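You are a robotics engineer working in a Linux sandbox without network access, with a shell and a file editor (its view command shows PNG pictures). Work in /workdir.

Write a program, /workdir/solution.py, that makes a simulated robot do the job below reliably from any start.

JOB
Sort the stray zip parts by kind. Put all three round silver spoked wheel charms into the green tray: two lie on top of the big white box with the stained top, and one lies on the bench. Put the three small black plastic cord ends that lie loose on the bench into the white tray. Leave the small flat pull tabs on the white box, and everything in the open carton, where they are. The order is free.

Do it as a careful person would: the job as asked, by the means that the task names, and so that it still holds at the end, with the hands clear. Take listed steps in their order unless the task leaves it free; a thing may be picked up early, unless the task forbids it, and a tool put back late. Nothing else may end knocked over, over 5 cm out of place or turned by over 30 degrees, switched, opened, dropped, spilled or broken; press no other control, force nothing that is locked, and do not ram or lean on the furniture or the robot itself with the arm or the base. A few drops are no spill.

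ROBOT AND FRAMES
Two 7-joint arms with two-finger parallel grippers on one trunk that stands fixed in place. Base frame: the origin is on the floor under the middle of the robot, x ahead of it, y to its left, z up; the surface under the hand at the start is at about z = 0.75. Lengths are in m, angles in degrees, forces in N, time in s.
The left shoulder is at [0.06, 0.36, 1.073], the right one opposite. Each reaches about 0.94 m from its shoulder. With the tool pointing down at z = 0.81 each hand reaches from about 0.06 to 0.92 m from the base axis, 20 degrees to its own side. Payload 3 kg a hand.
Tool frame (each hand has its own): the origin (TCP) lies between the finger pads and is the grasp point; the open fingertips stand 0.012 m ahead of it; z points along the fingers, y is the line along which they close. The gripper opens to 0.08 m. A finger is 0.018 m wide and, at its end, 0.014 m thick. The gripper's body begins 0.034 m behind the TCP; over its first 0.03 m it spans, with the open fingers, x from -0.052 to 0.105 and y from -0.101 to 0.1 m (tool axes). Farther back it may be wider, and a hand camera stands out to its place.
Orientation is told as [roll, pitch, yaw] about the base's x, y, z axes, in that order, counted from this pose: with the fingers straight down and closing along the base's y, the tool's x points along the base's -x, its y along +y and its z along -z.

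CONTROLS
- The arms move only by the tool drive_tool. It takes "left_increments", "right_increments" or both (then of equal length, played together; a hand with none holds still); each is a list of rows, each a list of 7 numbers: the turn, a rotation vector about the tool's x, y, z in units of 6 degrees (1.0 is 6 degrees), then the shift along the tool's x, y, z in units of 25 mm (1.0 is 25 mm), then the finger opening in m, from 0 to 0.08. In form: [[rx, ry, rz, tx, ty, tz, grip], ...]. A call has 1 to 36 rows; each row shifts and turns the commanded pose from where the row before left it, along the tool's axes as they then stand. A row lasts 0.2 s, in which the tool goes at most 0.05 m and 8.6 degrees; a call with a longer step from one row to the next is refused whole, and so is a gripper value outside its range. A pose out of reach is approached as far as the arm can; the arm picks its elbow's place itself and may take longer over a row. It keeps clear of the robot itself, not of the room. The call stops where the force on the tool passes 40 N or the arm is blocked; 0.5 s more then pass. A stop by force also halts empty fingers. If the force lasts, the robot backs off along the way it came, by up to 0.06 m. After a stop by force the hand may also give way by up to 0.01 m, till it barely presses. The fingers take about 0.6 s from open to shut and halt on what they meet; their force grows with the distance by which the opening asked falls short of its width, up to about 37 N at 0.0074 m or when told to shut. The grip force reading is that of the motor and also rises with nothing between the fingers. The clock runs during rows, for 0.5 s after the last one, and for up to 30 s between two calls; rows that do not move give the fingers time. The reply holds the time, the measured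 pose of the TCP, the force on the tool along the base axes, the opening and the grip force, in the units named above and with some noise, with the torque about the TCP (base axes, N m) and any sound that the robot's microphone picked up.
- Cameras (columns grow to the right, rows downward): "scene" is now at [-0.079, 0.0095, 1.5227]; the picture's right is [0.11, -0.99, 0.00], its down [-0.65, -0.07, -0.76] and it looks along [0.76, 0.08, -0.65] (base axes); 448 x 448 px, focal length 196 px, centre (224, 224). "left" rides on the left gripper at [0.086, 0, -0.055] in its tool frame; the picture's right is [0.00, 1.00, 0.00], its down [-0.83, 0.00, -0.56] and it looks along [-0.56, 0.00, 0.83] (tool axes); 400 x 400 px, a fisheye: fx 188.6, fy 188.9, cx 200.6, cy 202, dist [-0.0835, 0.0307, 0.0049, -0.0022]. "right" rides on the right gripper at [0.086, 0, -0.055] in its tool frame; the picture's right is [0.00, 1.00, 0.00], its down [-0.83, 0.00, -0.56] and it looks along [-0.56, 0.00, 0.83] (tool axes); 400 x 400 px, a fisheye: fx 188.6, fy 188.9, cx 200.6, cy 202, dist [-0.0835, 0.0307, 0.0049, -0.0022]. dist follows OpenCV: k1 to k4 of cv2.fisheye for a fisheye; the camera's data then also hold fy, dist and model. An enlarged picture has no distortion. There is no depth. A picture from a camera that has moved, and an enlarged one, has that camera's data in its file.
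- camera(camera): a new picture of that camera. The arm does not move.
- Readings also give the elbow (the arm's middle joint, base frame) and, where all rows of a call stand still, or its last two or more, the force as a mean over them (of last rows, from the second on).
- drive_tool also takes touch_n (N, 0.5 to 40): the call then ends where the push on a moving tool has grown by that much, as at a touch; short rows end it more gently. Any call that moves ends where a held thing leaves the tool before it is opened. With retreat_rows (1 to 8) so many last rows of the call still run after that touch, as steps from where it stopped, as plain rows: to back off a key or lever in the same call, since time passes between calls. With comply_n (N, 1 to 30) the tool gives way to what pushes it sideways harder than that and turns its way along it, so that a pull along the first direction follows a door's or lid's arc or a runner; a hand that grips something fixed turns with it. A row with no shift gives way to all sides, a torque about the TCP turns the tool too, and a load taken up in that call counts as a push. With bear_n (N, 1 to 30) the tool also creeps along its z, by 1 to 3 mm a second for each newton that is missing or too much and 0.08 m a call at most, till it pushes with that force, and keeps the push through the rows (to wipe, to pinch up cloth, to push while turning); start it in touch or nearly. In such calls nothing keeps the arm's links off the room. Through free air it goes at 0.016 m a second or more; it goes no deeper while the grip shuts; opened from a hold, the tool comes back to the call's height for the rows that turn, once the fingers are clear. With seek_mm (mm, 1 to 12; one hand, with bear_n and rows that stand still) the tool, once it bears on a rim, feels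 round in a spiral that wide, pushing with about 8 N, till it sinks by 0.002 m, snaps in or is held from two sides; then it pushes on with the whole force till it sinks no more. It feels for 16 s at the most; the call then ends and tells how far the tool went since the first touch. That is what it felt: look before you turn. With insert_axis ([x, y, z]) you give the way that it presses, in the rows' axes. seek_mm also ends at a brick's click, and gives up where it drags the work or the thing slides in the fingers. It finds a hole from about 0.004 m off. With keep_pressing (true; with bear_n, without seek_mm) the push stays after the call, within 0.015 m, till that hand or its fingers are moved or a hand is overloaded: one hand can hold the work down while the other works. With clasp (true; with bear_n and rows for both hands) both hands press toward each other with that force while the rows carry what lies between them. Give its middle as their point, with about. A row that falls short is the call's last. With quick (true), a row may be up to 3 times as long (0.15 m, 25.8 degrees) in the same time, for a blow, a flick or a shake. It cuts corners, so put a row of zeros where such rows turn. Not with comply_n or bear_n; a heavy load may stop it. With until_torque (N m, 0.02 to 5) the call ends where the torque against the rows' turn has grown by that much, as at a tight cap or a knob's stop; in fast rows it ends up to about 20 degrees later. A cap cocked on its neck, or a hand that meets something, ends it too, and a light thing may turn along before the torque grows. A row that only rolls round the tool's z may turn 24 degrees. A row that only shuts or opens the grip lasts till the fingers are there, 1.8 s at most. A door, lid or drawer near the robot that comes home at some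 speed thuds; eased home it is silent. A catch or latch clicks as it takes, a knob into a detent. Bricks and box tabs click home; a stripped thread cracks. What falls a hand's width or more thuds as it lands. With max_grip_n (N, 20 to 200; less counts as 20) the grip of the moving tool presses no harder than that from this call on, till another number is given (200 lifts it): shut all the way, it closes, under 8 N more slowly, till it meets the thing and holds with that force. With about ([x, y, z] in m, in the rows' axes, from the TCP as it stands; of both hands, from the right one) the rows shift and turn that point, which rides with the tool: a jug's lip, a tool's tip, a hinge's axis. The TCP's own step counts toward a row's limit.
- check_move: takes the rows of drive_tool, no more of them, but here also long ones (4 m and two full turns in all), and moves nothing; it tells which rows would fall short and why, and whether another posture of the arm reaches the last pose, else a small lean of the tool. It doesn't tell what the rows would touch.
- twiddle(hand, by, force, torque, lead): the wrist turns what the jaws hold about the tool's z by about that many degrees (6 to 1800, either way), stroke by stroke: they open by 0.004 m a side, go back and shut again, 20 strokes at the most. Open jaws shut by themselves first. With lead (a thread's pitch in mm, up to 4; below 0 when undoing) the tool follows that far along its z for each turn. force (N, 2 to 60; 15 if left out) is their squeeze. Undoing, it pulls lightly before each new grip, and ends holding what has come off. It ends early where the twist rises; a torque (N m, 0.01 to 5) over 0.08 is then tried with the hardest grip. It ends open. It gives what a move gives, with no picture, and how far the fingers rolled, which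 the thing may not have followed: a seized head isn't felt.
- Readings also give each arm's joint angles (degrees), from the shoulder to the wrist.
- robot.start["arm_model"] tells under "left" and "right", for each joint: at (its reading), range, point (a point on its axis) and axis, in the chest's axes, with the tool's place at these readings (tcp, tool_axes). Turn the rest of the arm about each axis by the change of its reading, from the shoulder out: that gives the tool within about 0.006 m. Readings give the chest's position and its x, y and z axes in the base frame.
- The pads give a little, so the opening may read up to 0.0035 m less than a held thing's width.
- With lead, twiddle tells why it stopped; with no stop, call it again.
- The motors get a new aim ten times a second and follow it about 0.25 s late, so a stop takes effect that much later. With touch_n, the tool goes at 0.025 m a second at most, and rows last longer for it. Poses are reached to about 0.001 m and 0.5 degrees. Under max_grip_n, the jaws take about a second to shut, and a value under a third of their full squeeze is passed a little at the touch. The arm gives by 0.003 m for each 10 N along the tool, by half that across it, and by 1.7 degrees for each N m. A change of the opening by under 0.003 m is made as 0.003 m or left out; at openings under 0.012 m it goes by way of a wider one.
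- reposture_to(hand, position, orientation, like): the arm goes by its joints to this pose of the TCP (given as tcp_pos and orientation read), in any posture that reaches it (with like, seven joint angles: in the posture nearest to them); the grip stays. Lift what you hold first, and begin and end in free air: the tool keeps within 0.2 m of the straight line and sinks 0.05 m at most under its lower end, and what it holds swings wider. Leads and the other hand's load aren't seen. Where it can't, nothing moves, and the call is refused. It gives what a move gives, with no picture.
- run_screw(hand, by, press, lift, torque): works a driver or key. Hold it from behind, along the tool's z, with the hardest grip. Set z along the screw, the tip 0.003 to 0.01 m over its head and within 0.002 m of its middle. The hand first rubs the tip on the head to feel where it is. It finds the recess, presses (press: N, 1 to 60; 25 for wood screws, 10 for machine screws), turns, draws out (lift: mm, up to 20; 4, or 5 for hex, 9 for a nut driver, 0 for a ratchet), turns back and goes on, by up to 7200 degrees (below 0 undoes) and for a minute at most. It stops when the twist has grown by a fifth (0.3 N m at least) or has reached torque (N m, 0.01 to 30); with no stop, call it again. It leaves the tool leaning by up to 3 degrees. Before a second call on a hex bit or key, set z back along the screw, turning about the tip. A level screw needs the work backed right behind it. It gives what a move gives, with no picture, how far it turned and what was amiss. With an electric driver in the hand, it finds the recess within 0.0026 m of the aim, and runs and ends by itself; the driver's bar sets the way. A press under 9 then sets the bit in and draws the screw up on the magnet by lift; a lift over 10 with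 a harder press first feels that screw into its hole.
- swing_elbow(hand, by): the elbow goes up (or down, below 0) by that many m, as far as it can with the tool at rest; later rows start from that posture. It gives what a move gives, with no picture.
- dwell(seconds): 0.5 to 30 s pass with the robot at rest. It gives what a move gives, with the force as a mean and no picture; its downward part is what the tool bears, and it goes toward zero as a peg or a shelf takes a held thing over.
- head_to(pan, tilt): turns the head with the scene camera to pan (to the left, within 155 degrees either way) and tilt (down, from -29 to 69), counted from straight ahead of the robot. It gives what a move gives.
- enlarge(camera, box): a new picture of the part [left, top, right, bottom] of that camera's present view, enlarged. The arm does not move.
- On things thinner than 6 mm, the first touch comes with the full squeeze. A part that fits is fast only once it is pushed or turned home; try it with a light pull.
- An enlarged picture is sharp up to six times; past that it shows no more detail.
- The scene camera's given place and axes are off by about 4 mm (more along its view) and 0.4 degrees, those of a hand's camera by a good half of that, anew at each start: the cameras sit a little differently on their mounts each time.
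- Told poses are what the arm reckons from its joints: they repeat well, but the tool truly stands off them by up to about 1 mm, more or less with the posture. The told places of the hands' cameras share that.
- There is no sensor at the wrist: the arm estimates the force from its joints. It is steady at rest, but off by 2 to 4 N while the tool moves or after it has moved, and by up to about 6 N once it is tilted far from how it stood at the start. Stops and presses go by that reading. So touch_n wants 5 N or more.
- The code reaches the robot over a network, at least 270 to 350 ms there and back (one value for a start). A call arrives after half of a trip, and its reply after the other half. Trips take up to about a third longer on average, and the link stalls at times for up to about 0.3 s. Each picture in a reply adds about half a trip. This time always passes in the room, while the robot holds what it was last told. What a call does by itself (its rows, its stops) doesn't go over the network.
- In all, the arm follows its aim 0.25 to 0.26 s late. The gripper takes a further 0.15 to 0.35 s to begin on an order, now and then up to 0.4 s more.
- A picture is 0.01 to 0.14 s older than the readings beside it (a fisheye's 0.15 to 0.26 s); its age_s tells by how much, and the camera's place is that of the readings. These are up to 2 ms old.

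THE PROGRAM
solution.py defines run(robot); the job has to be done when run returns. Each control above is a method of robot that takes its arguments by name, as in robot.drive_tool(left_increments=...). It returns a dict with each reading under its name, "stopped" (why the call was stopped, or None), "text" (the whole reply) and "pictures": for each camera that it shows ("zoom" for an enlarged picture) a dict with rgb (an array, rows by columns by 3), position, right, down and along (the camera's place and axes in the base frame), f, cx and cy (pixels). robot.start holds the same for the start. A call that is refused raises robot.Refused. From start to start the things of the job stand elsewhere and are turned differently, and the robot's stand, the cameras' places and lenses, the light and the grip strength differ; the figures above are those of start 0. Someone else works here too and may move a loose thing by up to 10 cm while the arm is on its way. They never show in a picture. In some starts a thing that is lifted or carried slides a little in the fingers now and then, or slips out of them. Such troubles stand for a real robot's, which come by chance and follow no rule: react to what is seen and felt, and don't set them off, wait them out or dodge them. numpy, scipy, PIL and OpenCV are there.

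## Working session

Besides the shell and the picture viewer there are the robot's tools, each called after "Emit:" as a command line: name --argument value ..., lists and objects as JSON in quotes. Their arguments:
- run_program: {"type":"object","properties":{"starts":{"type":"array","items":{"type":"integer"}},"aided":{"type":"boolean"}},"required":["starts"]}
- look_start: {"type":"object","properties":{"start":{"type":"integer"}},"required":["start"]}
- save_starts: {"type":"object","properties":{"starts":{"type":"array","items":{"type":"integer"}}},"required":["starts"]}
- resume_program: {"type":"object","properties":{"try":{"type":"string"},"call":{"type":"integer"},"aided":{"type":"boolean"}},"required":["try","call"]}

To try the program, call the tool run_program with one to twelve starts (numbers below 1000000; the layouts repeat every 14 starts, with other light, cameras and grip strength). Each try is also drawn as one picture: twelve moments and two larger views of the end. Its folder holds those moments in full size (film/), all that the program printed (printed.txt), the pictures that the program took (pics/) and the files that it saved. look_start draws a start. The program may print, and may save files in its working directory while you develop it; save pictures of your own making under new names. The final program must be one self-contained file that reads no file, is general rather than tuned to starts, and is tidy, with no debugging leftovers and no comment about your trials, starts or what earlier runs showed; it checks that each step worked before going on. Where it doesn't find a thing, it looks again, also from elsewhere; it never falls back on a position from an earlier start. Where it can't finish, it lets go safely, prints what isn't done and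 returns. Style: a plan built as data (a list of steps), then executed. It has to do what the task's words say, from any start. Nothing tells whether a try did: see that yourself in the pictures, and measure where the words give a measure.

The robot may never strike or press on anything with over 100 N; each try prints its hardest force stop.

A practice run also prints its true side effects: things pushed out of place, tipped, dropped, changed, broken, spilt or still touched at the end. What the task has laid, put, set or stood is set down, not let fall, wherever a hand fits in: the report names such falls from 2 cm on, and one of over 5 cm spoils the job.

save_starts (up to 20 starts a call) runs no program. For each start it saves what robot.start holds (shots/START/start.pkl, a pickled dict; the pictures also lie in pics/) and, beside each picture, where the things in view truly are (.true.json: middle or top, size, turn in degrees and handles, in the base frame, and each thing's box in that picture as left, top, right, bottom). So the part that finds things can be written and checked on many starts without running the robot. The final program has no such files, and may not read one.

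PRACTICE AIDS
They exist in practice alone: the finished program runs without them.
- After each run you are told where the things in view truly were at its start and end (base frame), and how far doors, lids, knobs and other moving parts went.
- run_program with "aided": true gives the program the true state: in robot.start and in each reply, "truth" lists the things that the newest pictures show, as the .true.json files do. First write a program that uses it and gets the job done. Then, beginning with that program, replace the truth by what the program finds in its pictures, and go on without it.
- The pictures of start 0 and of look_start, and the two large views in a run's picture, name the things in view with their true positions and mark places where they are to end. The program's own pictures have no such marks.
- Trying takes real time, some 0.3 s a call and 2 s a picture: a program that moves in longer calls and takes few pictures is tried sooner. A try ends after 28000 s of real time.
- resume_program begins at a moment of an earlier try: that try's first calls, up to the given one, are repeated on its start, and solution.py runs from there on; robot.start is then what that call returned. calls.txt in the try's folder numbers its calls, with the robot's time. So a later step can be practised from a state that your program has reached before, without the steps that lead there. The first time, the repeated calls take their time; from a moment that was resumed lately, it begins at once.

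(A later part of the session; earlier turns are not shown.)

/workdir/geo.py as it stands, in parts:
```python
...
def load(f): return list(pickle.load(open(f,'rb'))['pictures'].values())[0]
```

View /workdir/runs/010_start12/film.png

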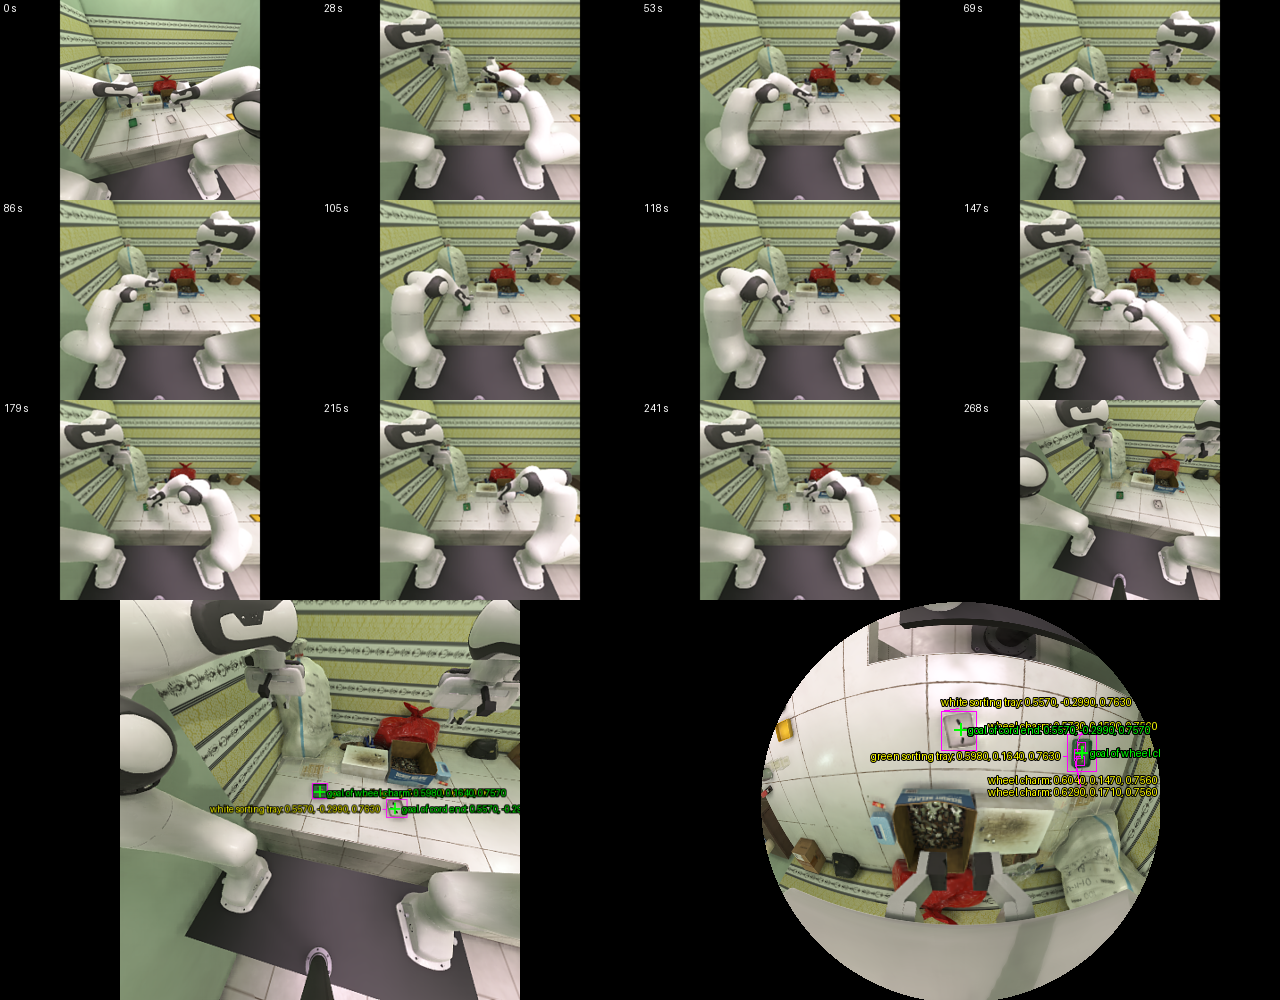

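Emit:
run_program --starts '[1,2,3,4,5,7,8,9,10,11,13]' --aided true

```text
start 1: the program ran to its end; ended at 283 s after 118 calls; force stops 0; side effects: none; picture: runs/011_start1/film.png
truly, at the start (base frame, m): wheel charm middle [0.907, 0.081, 0.842], turned 130.0 degrees; green sorting tray middle [0.503, 0.21, 0.763], turned 4.0 degrees; wheel charm middle [0.607, 0.255, 0.752], turned 89.0 degrees; cord end middle [0.64, -0.082, 0.755], turned -141.0 degrees; white sorting tray middle [0.56, -0.22, 0.763], turned -45.0 degrees; cord end middle [0.532, 0.03, 0.755], turned -69.0 degrees; cord end middle [0.61, 0.107, 0.755], turned -138.0 degrees; zip pull tab middle [0.841, -0.168, 0.841], turned -20.0 degrees; zip pull tab middle [0.813, -0.273, 0.763], turned -141.0 degrees; zip pull tab middle [0.82, -0.252, 0.766], turned 130.0 degrees; long zip puller middle [0.804, -0.352, 0.768], turned 25.0 degrees; zip pull tab middle [0.793, -0.369, 0.766], turned 10.0 degrees; open parts carton middle [0.877, -0.333, 0.822], turned -90.0 degrees; zip pull tab middle [0.809, -0.424, 0.766], turned -115.0 degrees; roll of small bags middle [0.723, 0.297, 0.773], turned 4.0 degrees; roll of small bags middle [0.72, 0.332, 0.773], turned 4.0 degrees
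truly, at the end (base frame, m): wheel charm middle [0.506, 0.213, 0.758], turned -167.0 degrees; green sorting tray middle [0.503, 0.21, 0.763], turned 4.0 degrees; wheel charm middle [0.538, 0.211, 0.756], turned 4.0 degrees; wheel charm middle [0.473, 0.211, 0.756], turned 85.0 degrees; white sorting tray middle [0.562, -0.222, 0.763], turned -45.0 degrees; cord end middle [0.543, -0.2, 0.759], turned -59.0 degrees

start 2: the program ran to its end; ended at 523 s after 185 calls; force stops 0; side effects: none; picture: runs/011_start2/film.png
truly, at the start (base frame, m): wheel charm middle [0.77, -0.122, 0.842], turned -176.0 degrees; green sorting tray middle [0.567, 0.138, 0.763], turned 5.0 degrees; wheel charm middle [0.921, -0.072, 0.842], turned 68.0 degrees; wheel charm middle [0.573, 0.044, 0.752], turned 17.0 degrees; cord end middle [0.619, 0.004, 0.755], turned 175.0 degrees; white sorting tray middle [0.607, -0.143, 0.763], turned -173.0 degrees; cord end middle [0.552, -0.034, 0.755], turned 13.0 degrees; cord end middle [0.65, -0.064, 0.755], turned 170.0 degrees; zip pull tab middle [0.841, -0.168, 0.841], turned -20.0 degrees; roll of small bags middle [0.726, 0.246, 0.773], turned 4.0 degrees; roll of small bags middle [0.725, 0.263, 0.773], turned 4.0 degrees; roll of small bags middle [0.723, 0.297, 0.773], turned 4.0 degrees; roll of small bags middle [0.72, 0.254, 0.761], turned 4.0 degrees; roll of small bags middle [0.722, 0.237, 0.761], turned 4.0 degrees; roll of small bags middle [0.722, 0.272, 0.761], turned 4.0 degrees; roll of small bags middle [0.723, 0.289, 0.761], turned 4.0 degrees
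truly, at the end (base frame, m): wheel charm middle [0.599, 0.143, 0.756], turned -123.0 degrees; green sorting tray middle [0.567, 0.139, 0.763], turned 6.0 degrees; wheel charm middle [0.567, 0.139, 0.758], turned 49.0 degrees; wheel charm middle [0.534, 0.139, 0.756], turned 122.0 degrees; cord end middle [0.637, -0.139, 0.759], turned 171.0 degrees; white sorting tray middle [0.607, -0.144, 0.763], turned -175.0 degrees; cord end middle [0.582, -0.143, 0.759], turned 3.0 degrees; cord end middle [0.607, -0.165, 0.759], turned -85.0 degrees
truly, parts that move: tape reel turns from 0 (shut) to 360 (open) degrees: -0 at the start, -0 to -0 on the way, -0 at the end

start 3: the program ran to its end; ended at 285 s after 113 calls; force stops 0; side effects: none; picture: runs/011_start3/film.png
truly, at the start (base frame, m): wheel charm middle [0.771, -0.137, 0.842], turned -62.0 degrees; green sorting tray middle [0.496, 0.304, 0.763], turned 132.0 degrees; wheel charm middle [0.848, -0.13, 0.842], turned -98.0 degrees; wheel charm middle [0.628, 0.176, 0.752], turned 153.0 degrees; cord end middle [0.613, -0.116, 0.755], turned 15.0 degrees; white sorting tray middle [0.501, -0.092, 0.763], turned -91.0 degrees; cord end middle [0.516, 0.095, 0.755], turned 125.0 degrees; cord end middle [0.652, 0.052, 0.755], turned 42.0 degrees; roll of small bags middle [0.726, 0.246, 0.773], turned 4.0 degrees; roll of small bags middle [0.725, 0.264, 0.773], turned 4.0 degrees; roll of small bags middle [0.723, 0.298, 0.773], turned 4.0 degrees; roll of small bags middle [0.72, 0.332, 0.773], turned 4.0 degrees; roll of small bags middle [0.72, 0.255, 0.761], turned 4.0 degrees; roll of small bags middle [0.722, 0.237, 0.761], turned 4.0 degrees; roll of small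 bags middle [0.722, 0.272, 0.761], turned 4.0 degrees; roll of small bags middle [0.723, 0.289, 0.761], turned 4.0 degrees
truly, at the end (base frame, m): wheel charm middle [0.472, 0.335, 0.756], turned 129.0 degrees; green sorting tray middle [0.496, 0.306, 0.763], turned 131.0 degrees; wheel charm middle [0.488, 0.296, 0.758], turned 7.0 degrees; wheel charm middle [0.517, 0.284, 0.756], turned 99.0 degrees; cord end middle [0.503, -0.121, 0.759], turned 73.0 degrees; white sorting tray middle [0.504, -0.092, 0.763], turned -92.0 degrees; cord end middle [0.501, -0.057, 0.759], turned 104.0 degrees
truly, parts that move: tape reel turns from 0 (shut) to 360 (open) degrees: -0 at the start, -0 to -0 on the way, -0 at the end

start 4: the program ran to its end; ended at 302 s after 121 calls; force stops 0; side effects: none; picture: runs/011_start4/film.png
truly, at the start (base frame, m): wheel charm middle [0.867, 0.007, 0.842], turned 95.0 degrees; green sorting tray middle [0.556, 0.211, 0.763], turned -71.0 degrees; wheel charm middle [0.703, -0.082, 0.752], turned -95.0 degrees; cord end middle [0.59, 0.077, 0.755], turned -98.0 degrees; white sorting tray middle [0.626, -0.145, 0.763], turned 90.0 degrees; cord end middle [0.611, 0.003, 0.755], turned -114.0 degrees; cord end middle [0.627, 0.042, 0.755], turned -156.0 degrees; roll of small bags middle [0.773, 0.298, 0.773], turned 4.0 degrees; roll of small bags middle [0.775, 0.264, 0.773], turned 4.0 degrees; roll of small bags middle [0.776, 0.246, 0.773], turned 4.0 degrees; roll of small bags middle [0.77, 0.332, 0.773], turned 4.0 degrees; roll of small bags middle [0.77, 0.255, 0.761], turned 4.0 degrees; roll of small bags middle [0.772, 0.272, 0.761], turned 4.0 degrees; roll of small bags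 middle [0.766, 0.323, 0.761], turned 4.0 degrees; roll of small bags middle [0.772, 0.237, 0.761], turned 4.0 degrees; roll of small bags middle [0.77, 0.306, 0.761], turned 4.0 degrees
truly, at the end (base frame, m): wheel charm middle [0.568, 0.181, 0.756], turned -145.0 degrees; green sorting tray middle [0.558, 0.212, 0.763], turned -72.0 degrees; wheel charm middle [0.542, 0.207, 0.756], turned -162.0 degrees; wheel charm middle [0.547, 0.244, 0.756], turned -164.0 degrees; cord end middle [0.627, -0.171, 0.759], turned -103.0 degrees; white sorting tray middle [0.626, -0.143, 0.763], turned 92.0 degrees

start 5: the program ran to its end; ended at 286 s after 111 calls; force stops 0; side effects: none; picture: runs/011_start5/film.png
truly, at the start (base frame, m): wheel charm middle [0.783, 0.033, 0.842], turned -6.0 degrees; green sorting tray middle [0.565, 0.218, 0.763], turned -103.0 degrees; wheel charm middle [0.779, -0.045, 0.842], turned -122.0 degrees; wheel charm middle [0.651, -0.075, 0.752], turned 137.0 degrees; cord end middle [0.574, 0.082, 0.755], turned 75.0 degrees; white sorting tray middle [0.606, -0.22, 0.763], turned -125.0 degrees; cord end middle [0.641, -0.042, 0.755], turned -26.0 degrees; cord end middle [0.623, 0.009, 0.755], turned 80.0 degrees; roll of small bags middle [0.726, 0.246, 0.773], turned 4.0 degrees; roll of small bags middle [0.725, 0.264, 0.773], turned 4.0 degrees; roll of small bags middle [0.722, 0.237, 0.761], turned 4.0 degrees; roll of small bags middle [0.72, 0.255, 0.761], turned 4.0 degrees; roll of small bags middle [0.723, 0.298, 0.773], turned 4.0 degrees; roll of small bags middle [0.722, 0.272, 0.761], turned 4.0 degrees; roll of small bags middle [0.723, 0.289, 0.761], turned 4.0 degrees; roll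 of small bags middle [0.72, 0.332, 0.773], turned 4.0 degrees
truly, at the end (base frame, m): wheel charm middle [0.582, 0.21, 0.756], turned -14.0 degrees; green sorting tray middle [0.567, 0.217, 0.763], turned -103.0 degrees; wheel charm middle [0.557, 0.184, 0.756], turned -46.0 degrees; wheel charm middle [0.574, 0.249, 0.756], turned 77.0 degrees; cord end middle [0.591, -0.243, 0.759], turned 70.0 degrees; white sorting tray middle [0.608, -0.215, 0.763], turned -125.0 degrees; cord end middle [0.592, -0.206, 0.759], turned -37.0 degrees; cord end middle [0.625, -0.193, 0.759], turned 70.0 degrees

start 7: the program ran to its end; ended at 359 s after 135 calls; force stops 0; side effects: none; picture: runs/011_start7/film.png
truly, at the start (base frame, m): wheel charm middle [0.886, -0.013, 0.842], turned -60.0 degrees; green sorting tray middle [0.533, 0.27, 0.763], turned -98.0 degrees; wheel charm middle [0.778, 0.059, 0.842], turned -78.0 degrees; wheel charm middle [0.62, -0.087, 0.752], turned 45.0 degrees; cord end middle [0.612, -0.237, 0.755], turned -45.0 degrees; white sorting tray middle [0.516, -0.043, 0.763], turned 74.0 degrees; cord end middle [0.654, -0.001, 0.755], turned 123.0 degrees; cord end middle [0.6, 0.124, 0.755], turned 26.0 degrees; roll of small bags middle [0.72, 0.332, 0.773], turned 4.0 degrees; roll of small bags middle [0.723, 0.297, 0.773], turned 4.0 degrees; roll of small bags middle [0.725, 0.263, 0.773], turned 4.0 degrees; roll of small bags middle [0.716, 0.323, 0.761], turned 4.0 degrees; roll of small bags middle [0.714, 0.34, 0.761], turned 4.0 degrees; roll of small bags middle [0.726, 0.246, 0.773], turned 4.0 degrees; roll of small bags middle [0.72, 0.306, 0.761], turned 4.0 degrees; roll of small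 bags middle [0.716, 0.357, 0.761], turned 4.0 degrees
truly, at the end (base frame, m): wheel charm middle [0.551, 0.267, 0.758], turned -80.0 degrees; green sorting tray middle [0.534, 0.27, 0.763], turned -98.0 degrees; wheel charm middle [0.536, 0.297, 0.756], turned -173.0 degrees; wheel charm middle [0.531, 0.241, 0.756], turned -26.0 degrees; cord end middle [0.525, -0.006, 0.759], turned -91.0 degrees; white sorting tray middle [0.516, -0.043, 0.763], turned 74.0 degrees; cord end middle [0.535, -0.048, 0.759], turned 150.0 degrees; cord end middle [0.502, -0.065, 0.759], turned -92.0 degrees

start 8: the program ran to its end; ended at 299 s after 121 calls; force stops 0; side effects: none; picture: runs/011_start8/film.png
truly, at the start (base frame, m): green sorting tray middle [0.511, 0.187, 0.763], turned 108.0 degrees; wheel charm middle [0.836, -0.06, 0.842], turned -38.0 degrees; wheel charm middle [0.641, -0.008, 0.752], turned -35.0 degrees; cord end middle [0.606, 0.106, 0.755], turned -41.0 degrees; white sorting tray middle [0.497, -0.174, 0.763], turned -49.0 degrees; cord end middle [0.649, -0.055, 0.755], turned 99.0 degrees; cord end middle [0.558, -0.016, 0.755], turned -156.0 degrees; roll of small bags middle [0.723, 0.297, 0.773], turned 4.0 degrees; roll of small bags middle [0.725, 0.263, 0.773], turned 4.0 degrees; roll of small bags middle [0.726, 0.246, 0.773], turned 4.0 degrees; roll of small bags middle [0.72, 0.332, 0.773], turned 4.0 degrees; roll of small bags middle [0.72, 0.254, 0.761], turned 4.0 degrees; roll of small bags middle [0.722, 0.272, 0.761], turned 4.0 degrees; roll of small bags middle [0.723, 0.289, 0.761], turned 4.0 degrees; roll of small bags middle [0.72, 0.306, 0.761], turned 4.0 degrees; roll of small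 bags middle [0.716, 0.323, 0.761], turned 4.0 degrees
truly, at the end (base frame, m): wheel charm middle [0.513, 0.187, 0.758], turned 63.0 degrees; green sorting tray middle [0.511, 0.187, 0.763], turned 108.0 degrees; wheel charm middle [0.5, 0.218, 0.756], turned 72.0 degrees; wheel charm middle [0.525, 0.157, 0.756], turned -73.0 degrees; cord end middle [0.479, -0.152, 0.759], turned -48.0 degrees; white sorting tray middle [0.499, -0.174, 0.763], turned -48.0 degrees; cord end middle [0.517, -0.195, 0.759], turned 147.0 degrees
truly, parts that move: tape reel turns from 0 (shut) to 360 (open) degrees: -0 at the start, -0 to -0 on the way, -0 at the end

start 9: the program ran to its end; ended at 284 s after 110 calls; force stops 0; side effects: none; picture: runs/011_start9/film.png
truly, at the start (base frame, m): wheel charm middle [0.785, -0.107, 0.842], turned -29.0 degrees; green sorting tray middle [0.499, 0.164, 0.763], turned 141.0 degrees; wheel charm middle [0.834, -0.031, 0.842], turned -169.0 degrees; wheel charm middle [0.613, -0.157, 0.752], turned 168.0 degrees; cord end middle [0.536, -0.151, 0.755], turned -6.0 degrees; white sorting tray middle [0.57, -0.26, 0.763], turned 161.0 degrees; cord end middle [0.542, 0.065, 0.755], turned -43.0 degrees; cord end middle [0.643, 0.077, 0.755], turned 122.0 degrees; roll of small bags middle [0.726, 0.246, 0.773], turned 4.0 degrees; roll of small bags middle [0.725, 0.264, 0.773], turned 4.0 degrees; roll of small bags middle [0.722, 0.237, 0.761], turned 4.0 degrees; roll of small bags middle [0.723, 0.298, 0.773], turned 4.0 degrees; roll of small bags middle [0.72, 0.255, 0.761], turned 4.0 degrees; roll of small bags middle [0.722, 0.272, 0.761], turned 4.0 degrees; roll of small bags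 middle [0.723, 0.289, 0.761], turned 4.0 degrees; long zip puller middle [0.76, -0.358, 0.767], turned 2.0 degrees
truly, at the end (base frame, m): wheel charm middle [0.523, 0.142, 0.756], turned -7.0 degrees; green sorting tray middle [0.499, 0.164, 0.763], turned 141.0 degrees; wheel charm middle [0.513, 0.177, 0.756], turned -129.0 degrees; wheel charm middle [0.476, 0.181, 0.756], turned 131.0 degrees; cord end middle [0.599, -0.272, 0.759], turned -4.0 degrees; white sorting tray middle [0.571, -0.26, 0.763], turned 162.0 degrees; cord end middle [0.542, -0.249, 0.759], turned -4.0 degrees; cord end middle [0.577, -0.244, 0.759], turned 57.0 degrees

start 10: the program ran to its end; ended at 377 s after 138 calls; force stops 0; side effects: none; picture: runs/011_start10/film.png
truly, at the start (base frame, m): wheel charm middle [0.892, -0.089, 0.842], turned -46.0 degrees; green sorting tray middle [0.533, 0.243, 0.763], turned -53.0 degrees; wheel charm middle [0.819, -0.009, 0.842], turned -7.0 degrees; wheel charm middle [0.499, -0.185, 0.752], turned -19.0 degrees; cord end middle [0.515, -0.02, 0.755], turned -46.0 degrees; white sorting tray middle [0.626, -0.097, 0.763], turned 125.0 degrees; cord end middle [0.622, -0.197, 0.755], turned -36.0 degrees; cord end middle [0.56, 0.015, 0.755], turned -20.0 degrees; roll of small bags middle [0.723, 0.247, 0.773], turned 4.0 degrees; roll of small bags middle [0.725, 0.213, 0.773], turned 4.0 degrees; roll of small bags middle [0.72, 0.282, 0.773], turned 4.0 degrees; roll of small bags middle [0.726, 0.196, 0.773], turned 4.0 degrees; roll of small bags middle [0.72, 0.256, 0.761], turned 4.0 degrees; roll of small bags middle [0.716, 0.273, 0.761], turned 4.0 degrees; roll of small bags middle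 [0.723, 0.239, 0.761], turned 4.0 degrees; roll of small bags middle [0.722, 0.222, 0.761], turned 4.0 degrees
truly, at the end (base frame, m): wheel charm middle [0.551, 0.261, 0.756], turned 1.0 degrees; green sorting tray middle [0.534, 0.243, 0.763], turned -53.0 degrees; wheel charm middle [0.554, 0.216, 0.756], turned -92.0 degrees; wheel charm middle [0.517, 0.266, 0.756], turned -69.0 degrees; cord end middle [0.635, -0.012, 0.759], turned -37.0 degrees; white sorting tray middle [0.652, -0.037, 0.763], turned 127.0 degrees; cord end middle [0.66, -0.031, 0.759], turned -8.0 degrees; cord end middle [0.664, -0.067, 0.759], turned -38.0 degrees
truly, parts that move: tape reel turns from 0 (shut) to 360 (open) degrees: -0 at the start, -0 to -0 on the way, -0 at the end

start 11: the program ran to its end; ended at 1006 s after 338 calls; force stops 0; side effects: none; picture: runs/011_start11/film.png
truly, at the start (base frame, m): wheel charm middle [0.882, 0.028, 0.842], turned -98.0 degrees; green sorting tray middle [0.558, 0.243, 0.763], turned 75.0 degrees; wheel charm middle [0.882, -0.118, 0.842], turned 158.0 degrees; wheel charm middle [0.621, 0.09, 0.752], turned -136.0 degrees; cord end middle [0.547, 0.064, 0.755], turned 23.0 degrees; white sorting tray middle [0.513, -0.039, 0.763], turned 87.0 degrees; cord end middle [0.642, -0.004, 0.755], turned -62.0 degrees; cord end middle [0.59, -0.12, 0.755], turned -20.0 degrees; roll of small bags middle [0.723, 0.247, 0.773], turned 4.0 degrees; roll of small bags middle [0.72, 0.282, 0.773], turned 4.0 degrees; roll of small bags middle [0.725, 0.213, 0.773], turned 4.0 degrees; roll of small bags middle [0.726, 0.196, 0.773], turned 4.0 degrees; roll of small bags middle [0.716, 0.273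, 0.761], turned 4.0 degrees; roll of small bags middle [0.714, 0.29, 0.761], turned 4.0 degrees; roll of small bags middle [0.72, 0.256, 0.761], turned 4.0 degrees; roll of small bags middle [0.722, 0.222, 0.761], turned 4.0 degrees
truly, at the end (base frame, m): wheel charm middle [0.541, 0.25, 0.756], turned -124.0 degrees; green sorting tray middle [0.558, 0.244, 0.763], turned 74.0 degrees; wheel charm middle [0.551, 0.214, 0.756], turned 25.0 degrees; wheel charm middle [0.571, 0.272, 0.756], turned -63.0 degrees; cord end middle [0.512, -0.062, 0.759], turned -77.0 degrees; white sorting tray middle [0.513, -0.033, 0.763], turned 88.0 degrees; cord end middle [0.53, -0.038, 0.759], turned -3.0 degrees; cord end middle [0.513, -0.003, 0.759], turned -78.0 degrees
truly, parts that move: tape reel turns from 0 (shut) to 360 (open) degrees: -0 at the start, -0 to -0 on the way, -0 at the end

start 13: the program ran to its end; ended at 448 s after 159 calls; force stops 0; side effects: none; picture: runs/011_start13/film.png
truly, at the start (base frame, m): wheel charm middle [0.858, 0.011, 0.842], turned -144.0 degrees; green sorting tray middle [0.52, 0.147, 0.763], turned -179.0 degrees; wheel charm middle [0.772, -0.001, 0.842], turned -98.0 degrees; wheel charm middle [0.512, 0.055, 0.752], turned 52.0 degrees; cord end middle [0.621, 0.08, 0.755], turned 54.0 degrees; white sorting tray middle [0.616, -0.121, 0.763], turned -12.0 degrees; cord end middle [0.608, 0.193, 0.755], turned -59.0 degrees; cord end middle [0.57, 0.268, 0.755], turned 108.0 degrees; roll of small bags middle [0.723, 0.297, 0.773], turned 4.0 degrees; roll of small bags middle [0.725, 0.263, 0.773], turned 4.0 degrees; roll of small bags middle [0.72, 0.332, 0.773], turned 4.0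 degrees; roll of small bags middle [0.726, 0.246, 0.773], turned 4.0 degrees; roll of small bags middle [0.722, 0.272, 0.761], turned 4.0 degrees; roll of small bags middle [0.72, 0.306, 0.761], turned 4.0 degrees; roll of small bags middle [0.72, 0.254, 0.761], turned 4.0 degrees; roll of small bags middle [0.716, 0.323, 0.761], turned 4.0 degrees
truly, at the end (base frame, m): wheel charm middle [0.52, 0.13, 0.756], turned -35.0 degrees; green sorting tray middle [0.521, 0.147, 0.763], turned -179.0 degrees; wheel charm middle [0.553, 0.148, 0.756], turned -97.0 degrees; wheel charm middle [0.491, 0.148, 0.756], turned -46.0 degrees; cord end middle [0.622, -0.113, 0.759], turned 18.0 degrees; white sorting tray middle [0.618, -0.122, 0.763], turned -12.0 degrees; cord end middle [0.65, -0.127, 0.759], turned 76.0 degrees; cord end middle [0.588, -0.117, 0.759], turned 153.0 degrees
```

```bash
cd /workdir; cat > brief.sh <<'E'
#!/bin/bash
for d in $(ls -dv runs/$1_*); do echo "== $d $(grep -c SURVEY $d/printed.txt) surveys $(grep CPU $d/printed.txt)"; grep -v -E "^ |^pick_up|^put_in|^CPU|^$" $d/printed.txt | cut -c1-150; done
E
chmod +x brief.sh; ./brief.sh 011
```

```text
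== runs/011_start1 2 surveys CPU 82 WALL 477
done: the charms are in the green tray and the cord ends in the white tray
== runs/011_start2 5 surveys CPU 194 WALL 747
the right arm did not get where it was sent
the wheel charm slipped out of the right hand
slide_closer: wheel charm, right hand
the green tray is not where it was
done: the charms are in the green tray and the cord ends in the white tray
== runs/011_start3 2 surveys CPU 79 WALL 468
done: the charms are in the green tray and the cord ends in the white tray
== runs/011_start4 2 surveys CPU 97 WALL 506
slide_closer: wheel charm, right hand
done: the charms are in the green tray and the cord ends in the white tray
== runs/011_start5 2 surveys CPU 90 WALL 561
done: the charms are in the green tray and the cord ends in the white tray
== runs/011_start7 3 surveys CPU 125 WALL 623
the right arm did not get where it was sent
done: the charms are in the green tray and the cord ends in the white tray
== runs/011_start8 2 surveys CPU 92 WALL 535
done: the charms are in the green tray and the cord ends in the white tray
== runs/011_start9 2 surveys CPU 84 WALL 480
done: the charms are in the green tray and the cord ends in the white tray
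== runs/011_start10 3 surveys CPU 130 WALL 633
the wheel charm slipped out of the left hand
done: the charms are in the green tray and the cord ends in the white tray
== runs/011_start11 12 surveys CPU 413 WALL 1222
the right arm did not get where it was sent
the green tray is not where it was
the green tray is not where it was
the right hand met something 23 mm above its aim
the left hand met something 22 mm above its aim
the right hand met something 22 mm above its aim
the right hand met something 4 mm above its aim
the green tray is not where it was
the green tray is not where it was
the green tray is not where it was
done: the charms are in the green tray and the cord ends in the white tray
== runs/011_start13 4 surveys CPU 163 WALL 713
the right hand met something 7 mm above its aim
the left hand met something 6 mm above its aim
done: the charms are in the green tray and the cord ends in the white tray
```

```bash
cd /workdir && cat > tr.sh <<'E'
#!/bin/bash
# context before each trouble
grep -B${2:-5} -E "^the " "$1/printed.txt" | sed -E 's/, /,/g; s/ F \[[^]]*\]//; s/ +$//' | cut -c1-${3:-200}
E
chmod +x tr.sh; ./tr.sh runs/011_start11 5 190
```

```text
   #42 t129.0 r 4 - [0.5511,0.2104,0.8131] [-0.2,11.9,74.0] w 0.0395 e -0.115 q [48,67,4,49,-9,76,-20]
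pick_up: wheel charm,left hand
   #43 t131.2 r 7 - [0.5392,0.1968,0.987] [0.3,12.0,74.1] w 0.0395 e -0.137 q [48,50,5,53,-8,88,-21]
   #44 t132.2 r 1 - [0.5392,0.1969,0.9869] [0.3,12.0,74.1] w 0.0395 e -0.136 q [48,50,5,53,-8,88,-21]
   #45 t133.3 r 1 - [0.5392,0.1969,0.9869] [0.3,12.0,74.1] w 0.0395 e -0.136 q [48,50,5,53,-8,88,-21]
the right arm did not get where it was sent
--
put_in_tray: wheel charm,left hand
   #64 t196.0 l 20 - [0.5008,0.2551,0.8155] [0.1,11.9,-179.7] w 0.0318 e 0.362 q [-7,16,12,149,-49,6,-127]
  LOOK #65 1.7s [0.559 0.256] [('wheelm',0.5544,0.2159,0,0.754,0.69),('wheelm',0.5748,0.2754,0,0.754,0.69)]
   #66 t200.2 l 4 - [0.501,0.2555,0.8696] [0.1,11.8,-179.7] w 0.0318 e 0.356 q [-20,6,30,153,-24,12,-147]
  LOOK #67 1.8s [0.559 0.256] [('wheelm',0.5745,0.2758,0,0.754,0.69),('wheelm',0.5544,0.2173,0,0.754,0.69)]
the green tray is not where it was
--
put_in_tray: wheel charm,right hand
   #93 t285.9 r 15 - [0.5033,0.2723,0.8094] [-0.1,20.2,165.0] w 0.0311 e -0.088 q [63,58,-7,70,-18,48,-94]
  LOOK #94 2.5s [0.5595 0.2575] [('wheelm',0.5729,0.273,0,0.754,0.66),('wheelm',0.5536,0.2138,0,0.754,0.66)]
   #95 t290.9 r 5 - [0.5032,0.2728,0.8702] [0.1,11.7,165.3] w 0.0311 e -0.106 q [58,53,-1,69,-12,56,-101]
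  LOOK #96 2.5s [0.5595 0.2575] [('wheelm',0.5722,0.2726,0,0.754,0.66),('wheelm',0.5518,0.2131,0,0.754,0.66)]
the green tray is not where it was
--
  LOOK #115 2.1s [ 0.4935 -0.0119] [('whitey',0.5125,-0.0375,86,0.75,0.87),('cord d',0.5892,-0.1196,162,0.75,0.74),('wheelm',0.494,-0.023,0,0.754,0.56),('cord d',0.6388,-0.0035,99,0.75,0.69)
  MOVE [0.494,-0.023,0.766,85.8331,0.0] 0.042 10.24 None
   #116 t360.2 r 1 - [0.4943,-0.0229,0.8014] [0.2,0.1,85.8] w 0.0423 e -0.248 q [27,28,10,126,-10,27,-41]
   #117 t362.0 r 7 T [0.4943,-0.0233,0.7886] [-0.2,0.1,85.8] w 0.0423 e -0.243 q [28,29,9,126,-11,25,-40] stopped in row 5 (right hand): touch
   #118 t363.3 r 2 - [0.4938,-0.024,0.8231] [0.2,0.2,85.8] w 0.0423 e -0.255 q [26,25,11,127,-9,29,-42]
the right hand met something 23 mm above its aim
--
  LOOK #132 1.9s [ 0.4917 -0.0126] [('whitey',0.51,-0.039,-94,0.75,0.86),('wheelm',0.4921,-0.023,0,0.754,0.52),('cord d',0.5442,0.0635,-158,0.75,0.71)]
  MOVE [0.4923,-0.0233,0.7663,-47.556,-2.0] 0.049 11.23 None
   #133 t417.3 l 2 - [0.493,-0.0235,0.802] [0.2,2.0,-47.7] w 0.0486 e 0.238 q [26,32,15,118,-16,33,4]
   #134 t419.2 l 7 T [0.4929,-0.0242,0.7885] [0.0,2.0,-47.8] w 0.0486 e 0.234 q [26,34,15,118,-16,32,5] stopped in row 5 (left hand): touch
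   #135 t420.4 l 2 - [0.4921,-0.0231,0.8223] [0.1,2.0,-47.8] w 0.0486 e 0.244 q [25,29,16,119,-14,35,4]
the left hand met something 22 mm above its aim
--
  MOVE [0.4956,-0.0215,0.766,217.85,0.0] 0.049 10.83 None
   #149 t471.0 r swing - [0.4963,-0.0109,0.8262] [-0.3,0.3,-165.3] w 0.0493 e -0.262 q [21,26,16,125,-14,30,-146]
   #150 t473.1 r 6 - [0.4963,-0.0217,0.8018] [0.4,-0.4,-142.3] w 0.0493 e -0.269 q [17,29,19,125,-21,29,-165]
   #151 t474.9 r 7 T [0.4961,-0.0217,0.7883] [0.0,0.0,-142.3] w 0.0493 e -0.266 q [17,31,19,125,-22,27,-165] stopped in row 5 (right hand): touch
   #152 t476.1 r 2 - [0.4955,-0.0216,0.823] [0.1,0.1,-142.4] w 0.0493 e -0.276 q [15,26,22,126,-19,30,-166]
the right hand met something 22 mm above its aim
--
  MOVE [0.497,-0.0222,0.766,175.7031,0.0] 0.049 12.1 None
   #166 t529.2 r 1 - [0.4969,-0.0223,0.8004] [-0.4,-0.1,175.9] w 0.0493 e -0.279 q [13,30,23,125,-24,28,-122]
   #167 t531.3 r 6 T [0.4971,-0.0225,0.7708] [0.1,-0.1,175.9] w 0.0493 e -0.267 q [16,34,19,124,-25,26,-121]
   #168 t532.9 r 10 T [0.4973,-0.0224,0.7703] [0.0,0.0,175.9] w 0.0493 e -0.267 q [16,34,19,124,-25,26,-121] stopped in row 4 (right hand): touch
   #169 t534.1 r 2 - [0.4973,-0.0228,0.8046] [0.1,0.0,175.8] w 0.0493 e -0.277 q [14,30,22,125,-23,29,-122]
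the right hand met something 4 mm above its aim
--
   #188 t599.3 r swing - [0.4952,-0.0229,0.8013] [-0.1,0.0,157.7] w 0.0311 e -0.246 q [28,28,9,126,-9,27,-113]
   #189 t602.6 r 12 - [0.5035,0.2708,0.8081] [0.3,12.1,165.1] w 0.0311 e -0.104 q [54,59,5,68,-20,52,-97]
  LOOK #190 1.9s [0.559 0.256] [('wheelm',0.5526,0.2138,0,0.754,0.68),('wheelm',0.5732,0.2728,0,0.754,0.68)]
   #191 t607.0 r 5 - [0.5027,0.2707,0.8704] [-0.1,11.8,165.0] w 0.0311 e -0.115 q [53,52,6,70,-19,56,-98]
  LOOK #192 2.2s [0.559 0.256] [('wheelm',0.5533,0.2145,0,0.754,0.68),('wheelm',0.5716,0.2728,0,0.754,0.68)]
the green tray is not where it was
--
   #217 t686.1 r swing - [0.442,0.0593,0.7974] [0.3,0.0,179.3] w 0.0325 e -0.226 q [29,31,18,122,-19,30,-118]
   #218 t689.0 r 10 - [0.5038,0.2726,0.8102] [-0.1,11.8,165.2] w 0.0325 e -0.108 q [52,59,8,67,-23,52,-96]
  LOOK #219 2.3s [0.5595 0.2575] [('wheelm',0.5726,0.2731,0,0.754,0.66),('wheelm',0.552,0.2135,0,0.754,0.66)]
   #220 t693.7 r 4 - [0.5031,0.273,0.8701] [0.0,12.2,165.2] w 0.0325 e -0.117 q [51,53,9,69,-22,57,-97]
  LOOK #221 2.3s [0.5595 0.2575] [('wheelm',0.552,0.2138,0,0.754,0.66),('wheelm',0.5723,0.2733,0,0.754,0.66)]
the green tray is not where it was
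--
   #246 t774.6 r swing - [0.4393,0.0605,0.7975] [0.2,0.2,179.6] w 0.0322 e -0.226 q [29,31,18,122,-20,29,-118]
   #247 t777.5 r 10 - [0.5034,0.272,0.8109] [-0.3,11.9,165.0] w 0.0322 e -0.108 q [52,58,8,68,-23,52,-96]
  LOOK #248 2.0s [0.5595 0.257 ] [('wheelm',0.5522,0.2136,0,0.754,0.68),('wheelm',0.5729,0.2727,0,0.754,0.68)]
   #249 t781.9 r 4 - [0.5036,0.272,0.8701] [0.2,12.0,165.1] w 0.0322 e -0.117 q [51,53,9,68,-22,57,-97]
  LOOK #250 2.4s [0.5595 0.257 ] [('wheelm',0.5518,0.2136,0,0.754,0.68),('wheelm',0.572,0.2729,0,0.754,0.68)]
the green tray is not where it was
```

```bash
cd /workdir && grep -E "SURVEY|LOOK #(6|9)[0-9] |MOVE" runs/011_start11/printed.txt | sed -n 1,16p | sed 's/, /,/g' | cut -c1-200; sed -n '/#97 /,/#103 /p' runs/011_start11/printed.txt | cut -c1-150; cat > v.py <<'E'
import pickle,cv2,sys,numpy as np
ims=[]
for a in sys.argv[1:]:
    r,ns=a.split(':'); L=pickle.load(open('runs/'+r+'/log.pkl','rb'))
    for n in ns.split(','):
        e=[e for e in L if e['n']==int(n)][0]; ims.append(cv2.resize(e['pictures'][0]['rgb'][:,:,::-1],(400,400)))
while len(ims)%3: ims.append(0*ims[0])
cv2.imwrite('pics/v.png',np.vstack([np.hstack(ims[i:i+3]) for i in range(0,len(ims),3)]))
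E
python3 v.py 011_start11:65,67,94,96,115,132
```

```text
  SURVEY 16.6s [('whitex',0.8717,-0.1003,-3,0.75,0.57),('carton',0.9222,-0.3934,-3,0.75,1.0),('greeny',0.5585,0.2575,74,0.75,0.75),('whitey',0.512,-0.0275,-93,0.75,0.86)]
  MOVE [0.619,0.086,0.762,-2.1134,0.0] 0.049 0.01 None
  MOVE [0.5702,0.2705,0.7666,74.0,0.0] 0.0322 -2.11 None
  MOVE [0.8842,-0.1177,0.8542,208.355,-18.0] 0.049 2.48 None
  MOVE [0.5506,0.2109,0.7702,74.0,-12.0] 0.0325 -1.25 None
  SURVEY 13.0s [('whitex',0.8707,-0.1003,-2,0.75,0.56),('carton',0.9242,-0.3929,-2,0.75,1.0),('greeny',0.559,0.256,74,0.75,0.72),('whitey',0.5105,-0.0285,-93,0.75,0.86)]
  MOVE [0.886,0.0316,0.8549,-189.691,-30.0] 0.049 3.75 None
  LOOK #65 1.7s [0.559 0.256] [('wheelm',0.5544,0.2159,0,0.754,0.69),('wheelm',0.5748,0.2754,0,0.754,0.69)]
  LOOK #67 1.8s [0.559 0.256] [('wheelm',0.5745,0.2758,0,0.754,0.69),('wheelm',0.5544,0.2173,0,0.754,0.69)]
  MOVE [0.6202,-0.0603,0.7653,-175.4506,-30.0] 0.0318 2.21 None
  SURVEY 14.9s [('whitex',0.8717,-0.0983,-3,0.75,0.58),('carton',0.9216,-0.3913,-3,0.75,1.0),('greeny',0.5595,0.2575,74,0.75,0.74),('whitey',0.5135,-0.0275,-93,0.75,0.85)]
  MOVE [0.6198,-0.0609,0.7669,130.0111,-6.0] 0.042 8.4 None
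  LOOK #94 2.5s [0.5595 0.2575] [('wheelm',0.5729,0.273,0,0.754,0.66),('wheelm',0.5536,0.2138,0,0.754,0.66)]
  LOOK #96 2.5s [0.5595 0.2575] [('wheelm',0.5722,0.2726,0,0.754,0.66),('wheelm',0.5518,0.2131,0,0.754,0.66)]
  MOVE [0.4984,0.0008,0.7629,157.4506,-6.0] 0.0311 0.68 None
  SURVEY 17.1s [('whitex',0.8717,-0.0983,-3,0.75,0.57),('carton',0.9242,-0.3915,-3,0.75,1.0),('greeny',0.5585,0.2575,74,0.75,0.7),('whitey',0.512,-0.0275,-93,0.75,0.87)]
   #97 t298.8 r 14 - [0.4982, 0.0007, 0.7972] [0.1, 6.3, 157.4] w 0.0311 F [1.2, -1.7, -0.8] e -0.211 q [42, 29, -2, 124, -11, 24, -107] 
  MOVE [0.4984, 0.0008, 0.7629, 157.4506, -6.0] 0.0311 0.68 None
   #98 t299.8 r 1 - [0.4983, 0.0005, 0.798] [-0.3, 5.7, 157.4] w 0.0311 F [0.8, -1.4, -1.1] e -0.213 q [41, 29, -2, 124, -10, 24, -108] 
   #99 t301.6 r 7 T [0.4988, 0.0016, 0.7893] [0.1, 5.8, 157.5] w 0.0311 F [-0.4, -1.9, 0.3] e -0.205 q [43, 31, -3, 124, -9, 23, -109] stopped in row 
   #100 t303.2 r 2 - [0.4987, 0.0016, 0.7893] [0.1, 5.8, 157.5] w 0.0381 F [-0.9, -1.8, -0.3] e -0.205 q [43, 31, -3, 124, -9, 23, -109] 
   #101 t304.8 r 4 - [0.4982, 0.0011, 0.8342] [0.1, 5.8, 157.5] w 0.0381 F [0.9, -1.8, -1.0] e -0.224 q [42, 24, -2, 125, -9, 28, -109] 
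   #102 t306.9 r 6 - [0.4828, -0.0118, 1.0002] [-0.1, 6.0, 157.5] w 0.0381 F [1.6, -0.4, 0.2] e -0.294 q [40, 3, 0, 126, -7, 48, -112] 
   #103 t310.8 r repos - [0.5198, -0.3006, 1.2805] [0.1, -0.2, -0.2] w 0.0381 F [1.1, -0.8, -0.1] e -0.362 q [8, -16, 0, 105, 0, 91, 8] 
```

View /workdir/pics/v.png

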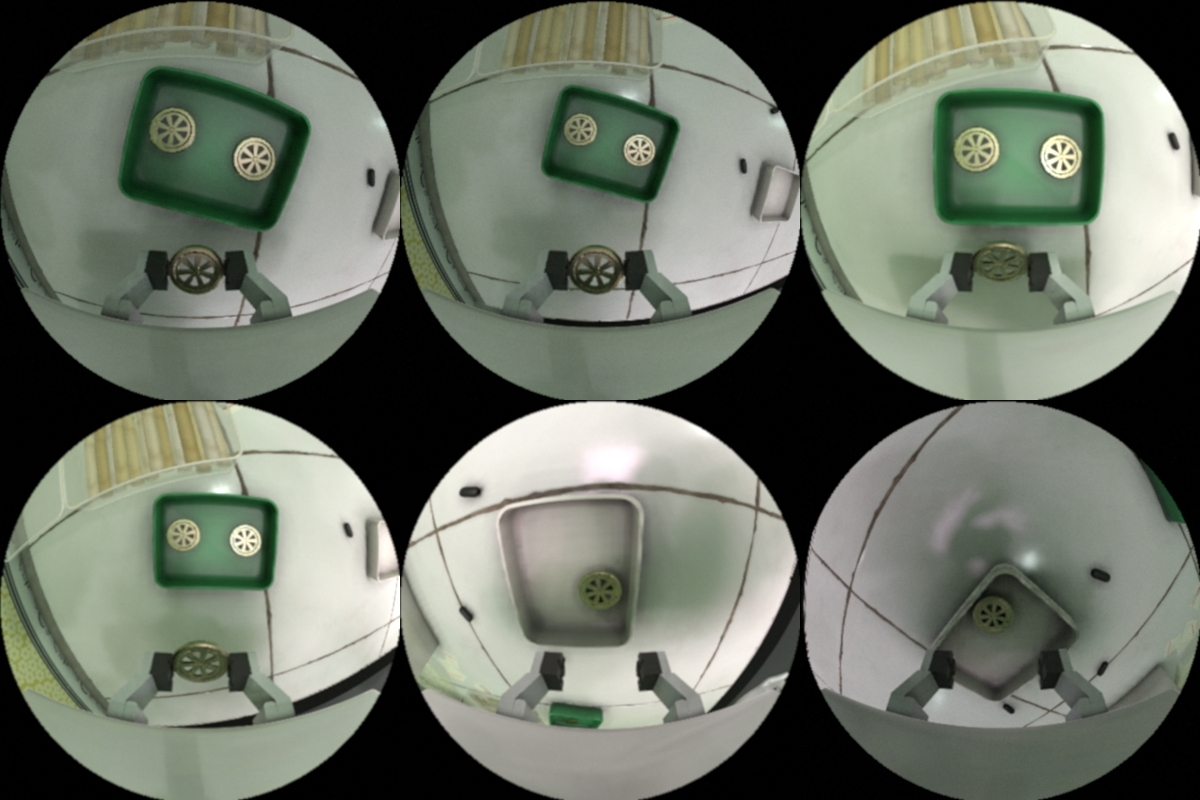

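```bash
cd /workdir && grep -E "LOOK #(7|8)[0-9] " runs/011_start11/printed.txt | sed 's/, /,/g' | cut -c1-260; echo; ./tr.sh runs/011_start13 6 230; echo; ./tr.sh runs/011_start2 5 200 | tail -n +8;  ./tr.sh runs/011_start10 3 200; grep -E "parts|SURVEY" runs/011_start2/printed.txt | sed 's/, /,/g' | cut -c1-260
```

```text
  LOOK #86 2.5s [ 0.6186 -0.0486] [('whitey',0.617,-0.0425,-91,0.75,0.85),('cord d',0.5903,-0.1196,165,0.75,0.74),('wheelm',0.6206,-0.0618,0,0.754,0.62),('cord d',0.6461,-0.0075,127,0.754,0.7)]

  LOOK #79 1.8s [0.6062 0.192 ] [('greeny',0.5194,0.1524,1,0.75,0.86),('wheelm',0.4911,0.1521,0,0.754,0.53),('cord d',0.605,0.195,120,0.75,0.73),('wheelm',0.5181,0.1338,0,0.754,0.59),('wheelm',0.5507,0.1525,0,0.754,0.6)]
  MOVE [0.6067,0.1937,0.7636,-38.4757,-12.0] 0.027 9.92 None
   #80 t227.7 r 1 - [0.6069,0.1932,0.7986] [-0.2,12.1,-38.6] w 0.0276 e -0.154 q [37,67,11,54,2,62,79]
   #81 t229.8 r 6 T [0.6074,0.1933,0.7702] [0.5,12.0,-38.5] w 0.0276 e -0.152 q [37,70,11,52,2,60,79]
   #82 t231.1 r 12 T [0.6073,0.1938,0.7703] [0.4,12.0,-38.7] w 0.0276 e -0.151 q [37,70,11,52,2,60,79] stopped in row 2 (right hand): touch
   #83 t232.4 r 2 - [0.6072,0.1938,0.8047] [-0.4,12.1,-38.8] w 0.0276 e -0.154 q [37,66,11,53,2,63,80]
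the right hand met something 7 mm above its aim
--
   #96 t279.9 l 20 - [0.628,0.1915,0.8231] [-0.1,8.1,-40.4] w 0.0269 e 0.3 q [13,32,4,112,-8,44,-18]
  LOOK #97 2.4s [0.6203 0.1974] [('greeny',0.5205,0.147,1,0.75,0.82),('wheelm',0.4929,0.1489,0,0.754,0.57),('wheelm',0.5205,0.1298,0,0.754,0.66),('wheelm',0.5535,0.148,0,0.754,0.66),('cord d',0.6075,0.1921,119,0.75,0.72)]
  MOVE [0.6075,0.1921,0.762,-71.0528,0.0] 0.02 10.57 None
   #98 t285.3 l 7 - [0.6075,0.1914,0.7961] [0.2,0.1,-71.1] w 0.0199 e 0.322 q [6,31,11,121,-12,28,-46]
   #99 t287.7 l 6 T [0.6062,0.1919,0.7684] [-0.3,-0.3,-70.9] w 0.0199 e 0.32 q [6,35,10,120,-12,26,-45] stopped in row 6 (left hand): touch
   #100 t288.9 l 2 - [0.6064,0.1923,0.8036] [0.2,-0.4,-70.9] w 0.0199 e 0.324 q [5,30,11,122,-11,29,-46]
the left hand met something 6 mm above its aim

   #61 t181.9 r 10 T [0.919,-0.0754,0.8546] [0.0,40.0,-167.4] w 0.0486 e -0.272 q [12,79,16,38,-32,25,-159] stopped in row 8 (right hand): touch
   #62 t184.5 r 2 - [0.919,-0.0754,0.8548] [0.0,40.0,-167.5] w 0.0326 e -0.272 q [12,79,16,39,-32,26,-158]
   #63 t186.0 r 3 - [0.9188,-0.0751,0.8888] [0.1,39.9,-167.5] w 0.0326 e -0.277 q [11,73,16,44,-33,26,-158]
put_in_tray: wheel charm,right hand
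   #64 t188.4 r 20 - [0.8822,-0.0509,0.8858] [0.0,39.5,-172.3] w 0.0125 e -0.266 q [15,64,8,60,-38,21,-141] stopped in row 3 (right hand): the held thing left the tool
the wheel charm slipped out of the right hand
--
put_in_tray: wheel charm,right hand
   #95 t281.5 r 21 - [0.5184,0.1773,0.8141] [-0.2,31.9,140.9] w 0.0314 e -0.089 q [71,52,-20,85,-21,51,-69]
  LOOK #96 2.4s [0.5635 0.141 ] [('cord d',0.6177,0.0028,160,0.75,0.71),('wheelm',0.5317,0.1394,0,0.754,0.56),('wheelm',0.5976,0.1428,0,0.754,0.7)]
   #97 t286.8 r 5 - [0.5178,0.1777,0.8699] [0.0,11.9,140.6] w 0.0314 e -0.133 q [59,42,-9,88,-7,51,-84]
  LOOK #98 2.5s [0.5635 0.141 ] [('wheelm',0.532,0.1392,0,0.754,0.56),('cord d',0.6183,0.0026,167,0.75,0.71),('wheelm',0.5981,0.1432,0,0.754,0.7)]
the green tray is not where it was
   #32 t104.2 l 11 T [0.8163,-0.0065,0.8535] [0.1,-11.8,-49.8] w 0.0486 e 0.237 q [17,74,22,37,-18,60,-21] stopped in row 8 (left hand): touch
   #33 t106.2 l 2 - [0.8161,-0.0064,0.8535] [0.1,-11.9,-49.8] w 0.0312 e 0.238 q [17,74,22,38,-18,60,-21]
   #34 t108.3 l 3 - [0.8164,-0.0068,0.8883] [-0.2,-11.8,-49.8] w 0.0 e 0.238 q [17,71,22,37,-17,63,-21] stopped in row 3 (left hand): the held thing left the tool
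the wheel charm slipped out of the left hand
  SURVEY 17.4s [('whitex',0.8707,-0.0503,-3,0.75,0.56),('carton',0.926,-0.3436,-3,0.75,1.0),('greeny',0.564,0.14,6,0.75,0.91),('whitey',0.6045,-0.1415,7,0.75,0.82)]
   parts [('cord d',0.5502,-0.0332,-169,0.75,0.75),('cord d',0.6485,-0.0633,170,0.75,0.75),('cord d',0.617,0.0047,176,0.75,0.73),('wheelm',0.5687,0.0449,0,0.75,0.64),('wheelm',0.767,-0.1249,0,0.84,0.61),('wheelm',0.921,-0.0731,0,0.84,0.58)]
  SURVEY 13.3s [('whitex',0.8687,-0.0503,-2,0.75,0.55),('carton',0.9271,-0.3431,-2,0.75,1.0),('greeny',0.565,0.141,6,0.75,0.9),('whitey',0.606,-0.1425,7,0.75,0.82)]
   parts [('cord d',0.5513,-0.0335,-169,0.75,0.75),('cord d',0.6496,-0.0637,170,0.75,0.74),('cord d',0.6184,0.0046,176,0.75,0.73),('wheelm',0.5967,0.1436,0,0.754,0.67),('wheelm',0.9205,-0.0735,0,0.84,0.57),('wheelm',0.53,0.1388,0,0.754,0.56)]
  SURVEY 12.5s [('whitex',0.8707,-0.0503,-3,0.75,0.55),('carton',0.924,-0.3435,-3,0.75,1.0),('greeny',0.5635,0.141,6,0.75,0.9),('whitey',0.6035,-0.141,7,0.75,0.81)]
   parts [('cord d',0.5494,-0.0329,-169,0.75,0.76),('cord d',0.6473,-0.063,170,0.75,0.74),('cord d',0.6163,0.0052,176,0.75,0.71),('wheelm',0.5936,0.143,0,0.754,0.7),('wheelm',0.9336,-0.0727,0,0.84,0.58),('wheelm',0.529,0.1391,0,0.754,0.56)]
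  SURVEY 16.9s [('whitex',0.8707,-0.0503,-3,0.75,0.55),('carton',0.9234,-0.3435,-3,0.75,1.0),('greeny',0.564,0.141,6,0.75,0.9),('whitey',0.6045,-0.1415,7,0.75,0.82)]
   parts [('cord d',0.5502,-0.0332,-168,0.75,0.75),('cord d',0.6486,-0.0633,170,0.75,0.74),('cord d',0.6175,0.0047,176,0.75,0.74),('wheelm',0.5946,0.1431,0,0.754,0.69),('wheelm',0.5587,0.0012,0,0.75,0.66),('wheelm',0.5293,0.1389,0,0.754,0.57)]
  SURVEY 11.2s [('whitex',0.8708,-0.0482,-3,0.75,0.86),('carton',0.9267,-0.3415,-3,0.75,1.0),('greeny',0.565,0.141,6,0.75,0.89),('whitey',0.606,-0.1435,5,0.75,0.82)]
   parts [('cord d',0.5809,-0.1432,-180,0.754,0.74),('cord d',0.6366,-0.1386,170,0.754,0.7),('cord d',0.6066,-0.164,101,0.754,0.68),('wheelm',0.5665,0.1393,0,0.754,0.68),('wheelm',0.5978,0.1442,0,0.754,0.66),('wheelm',0.5301,0.1388,0,0.754,0.53)]
```

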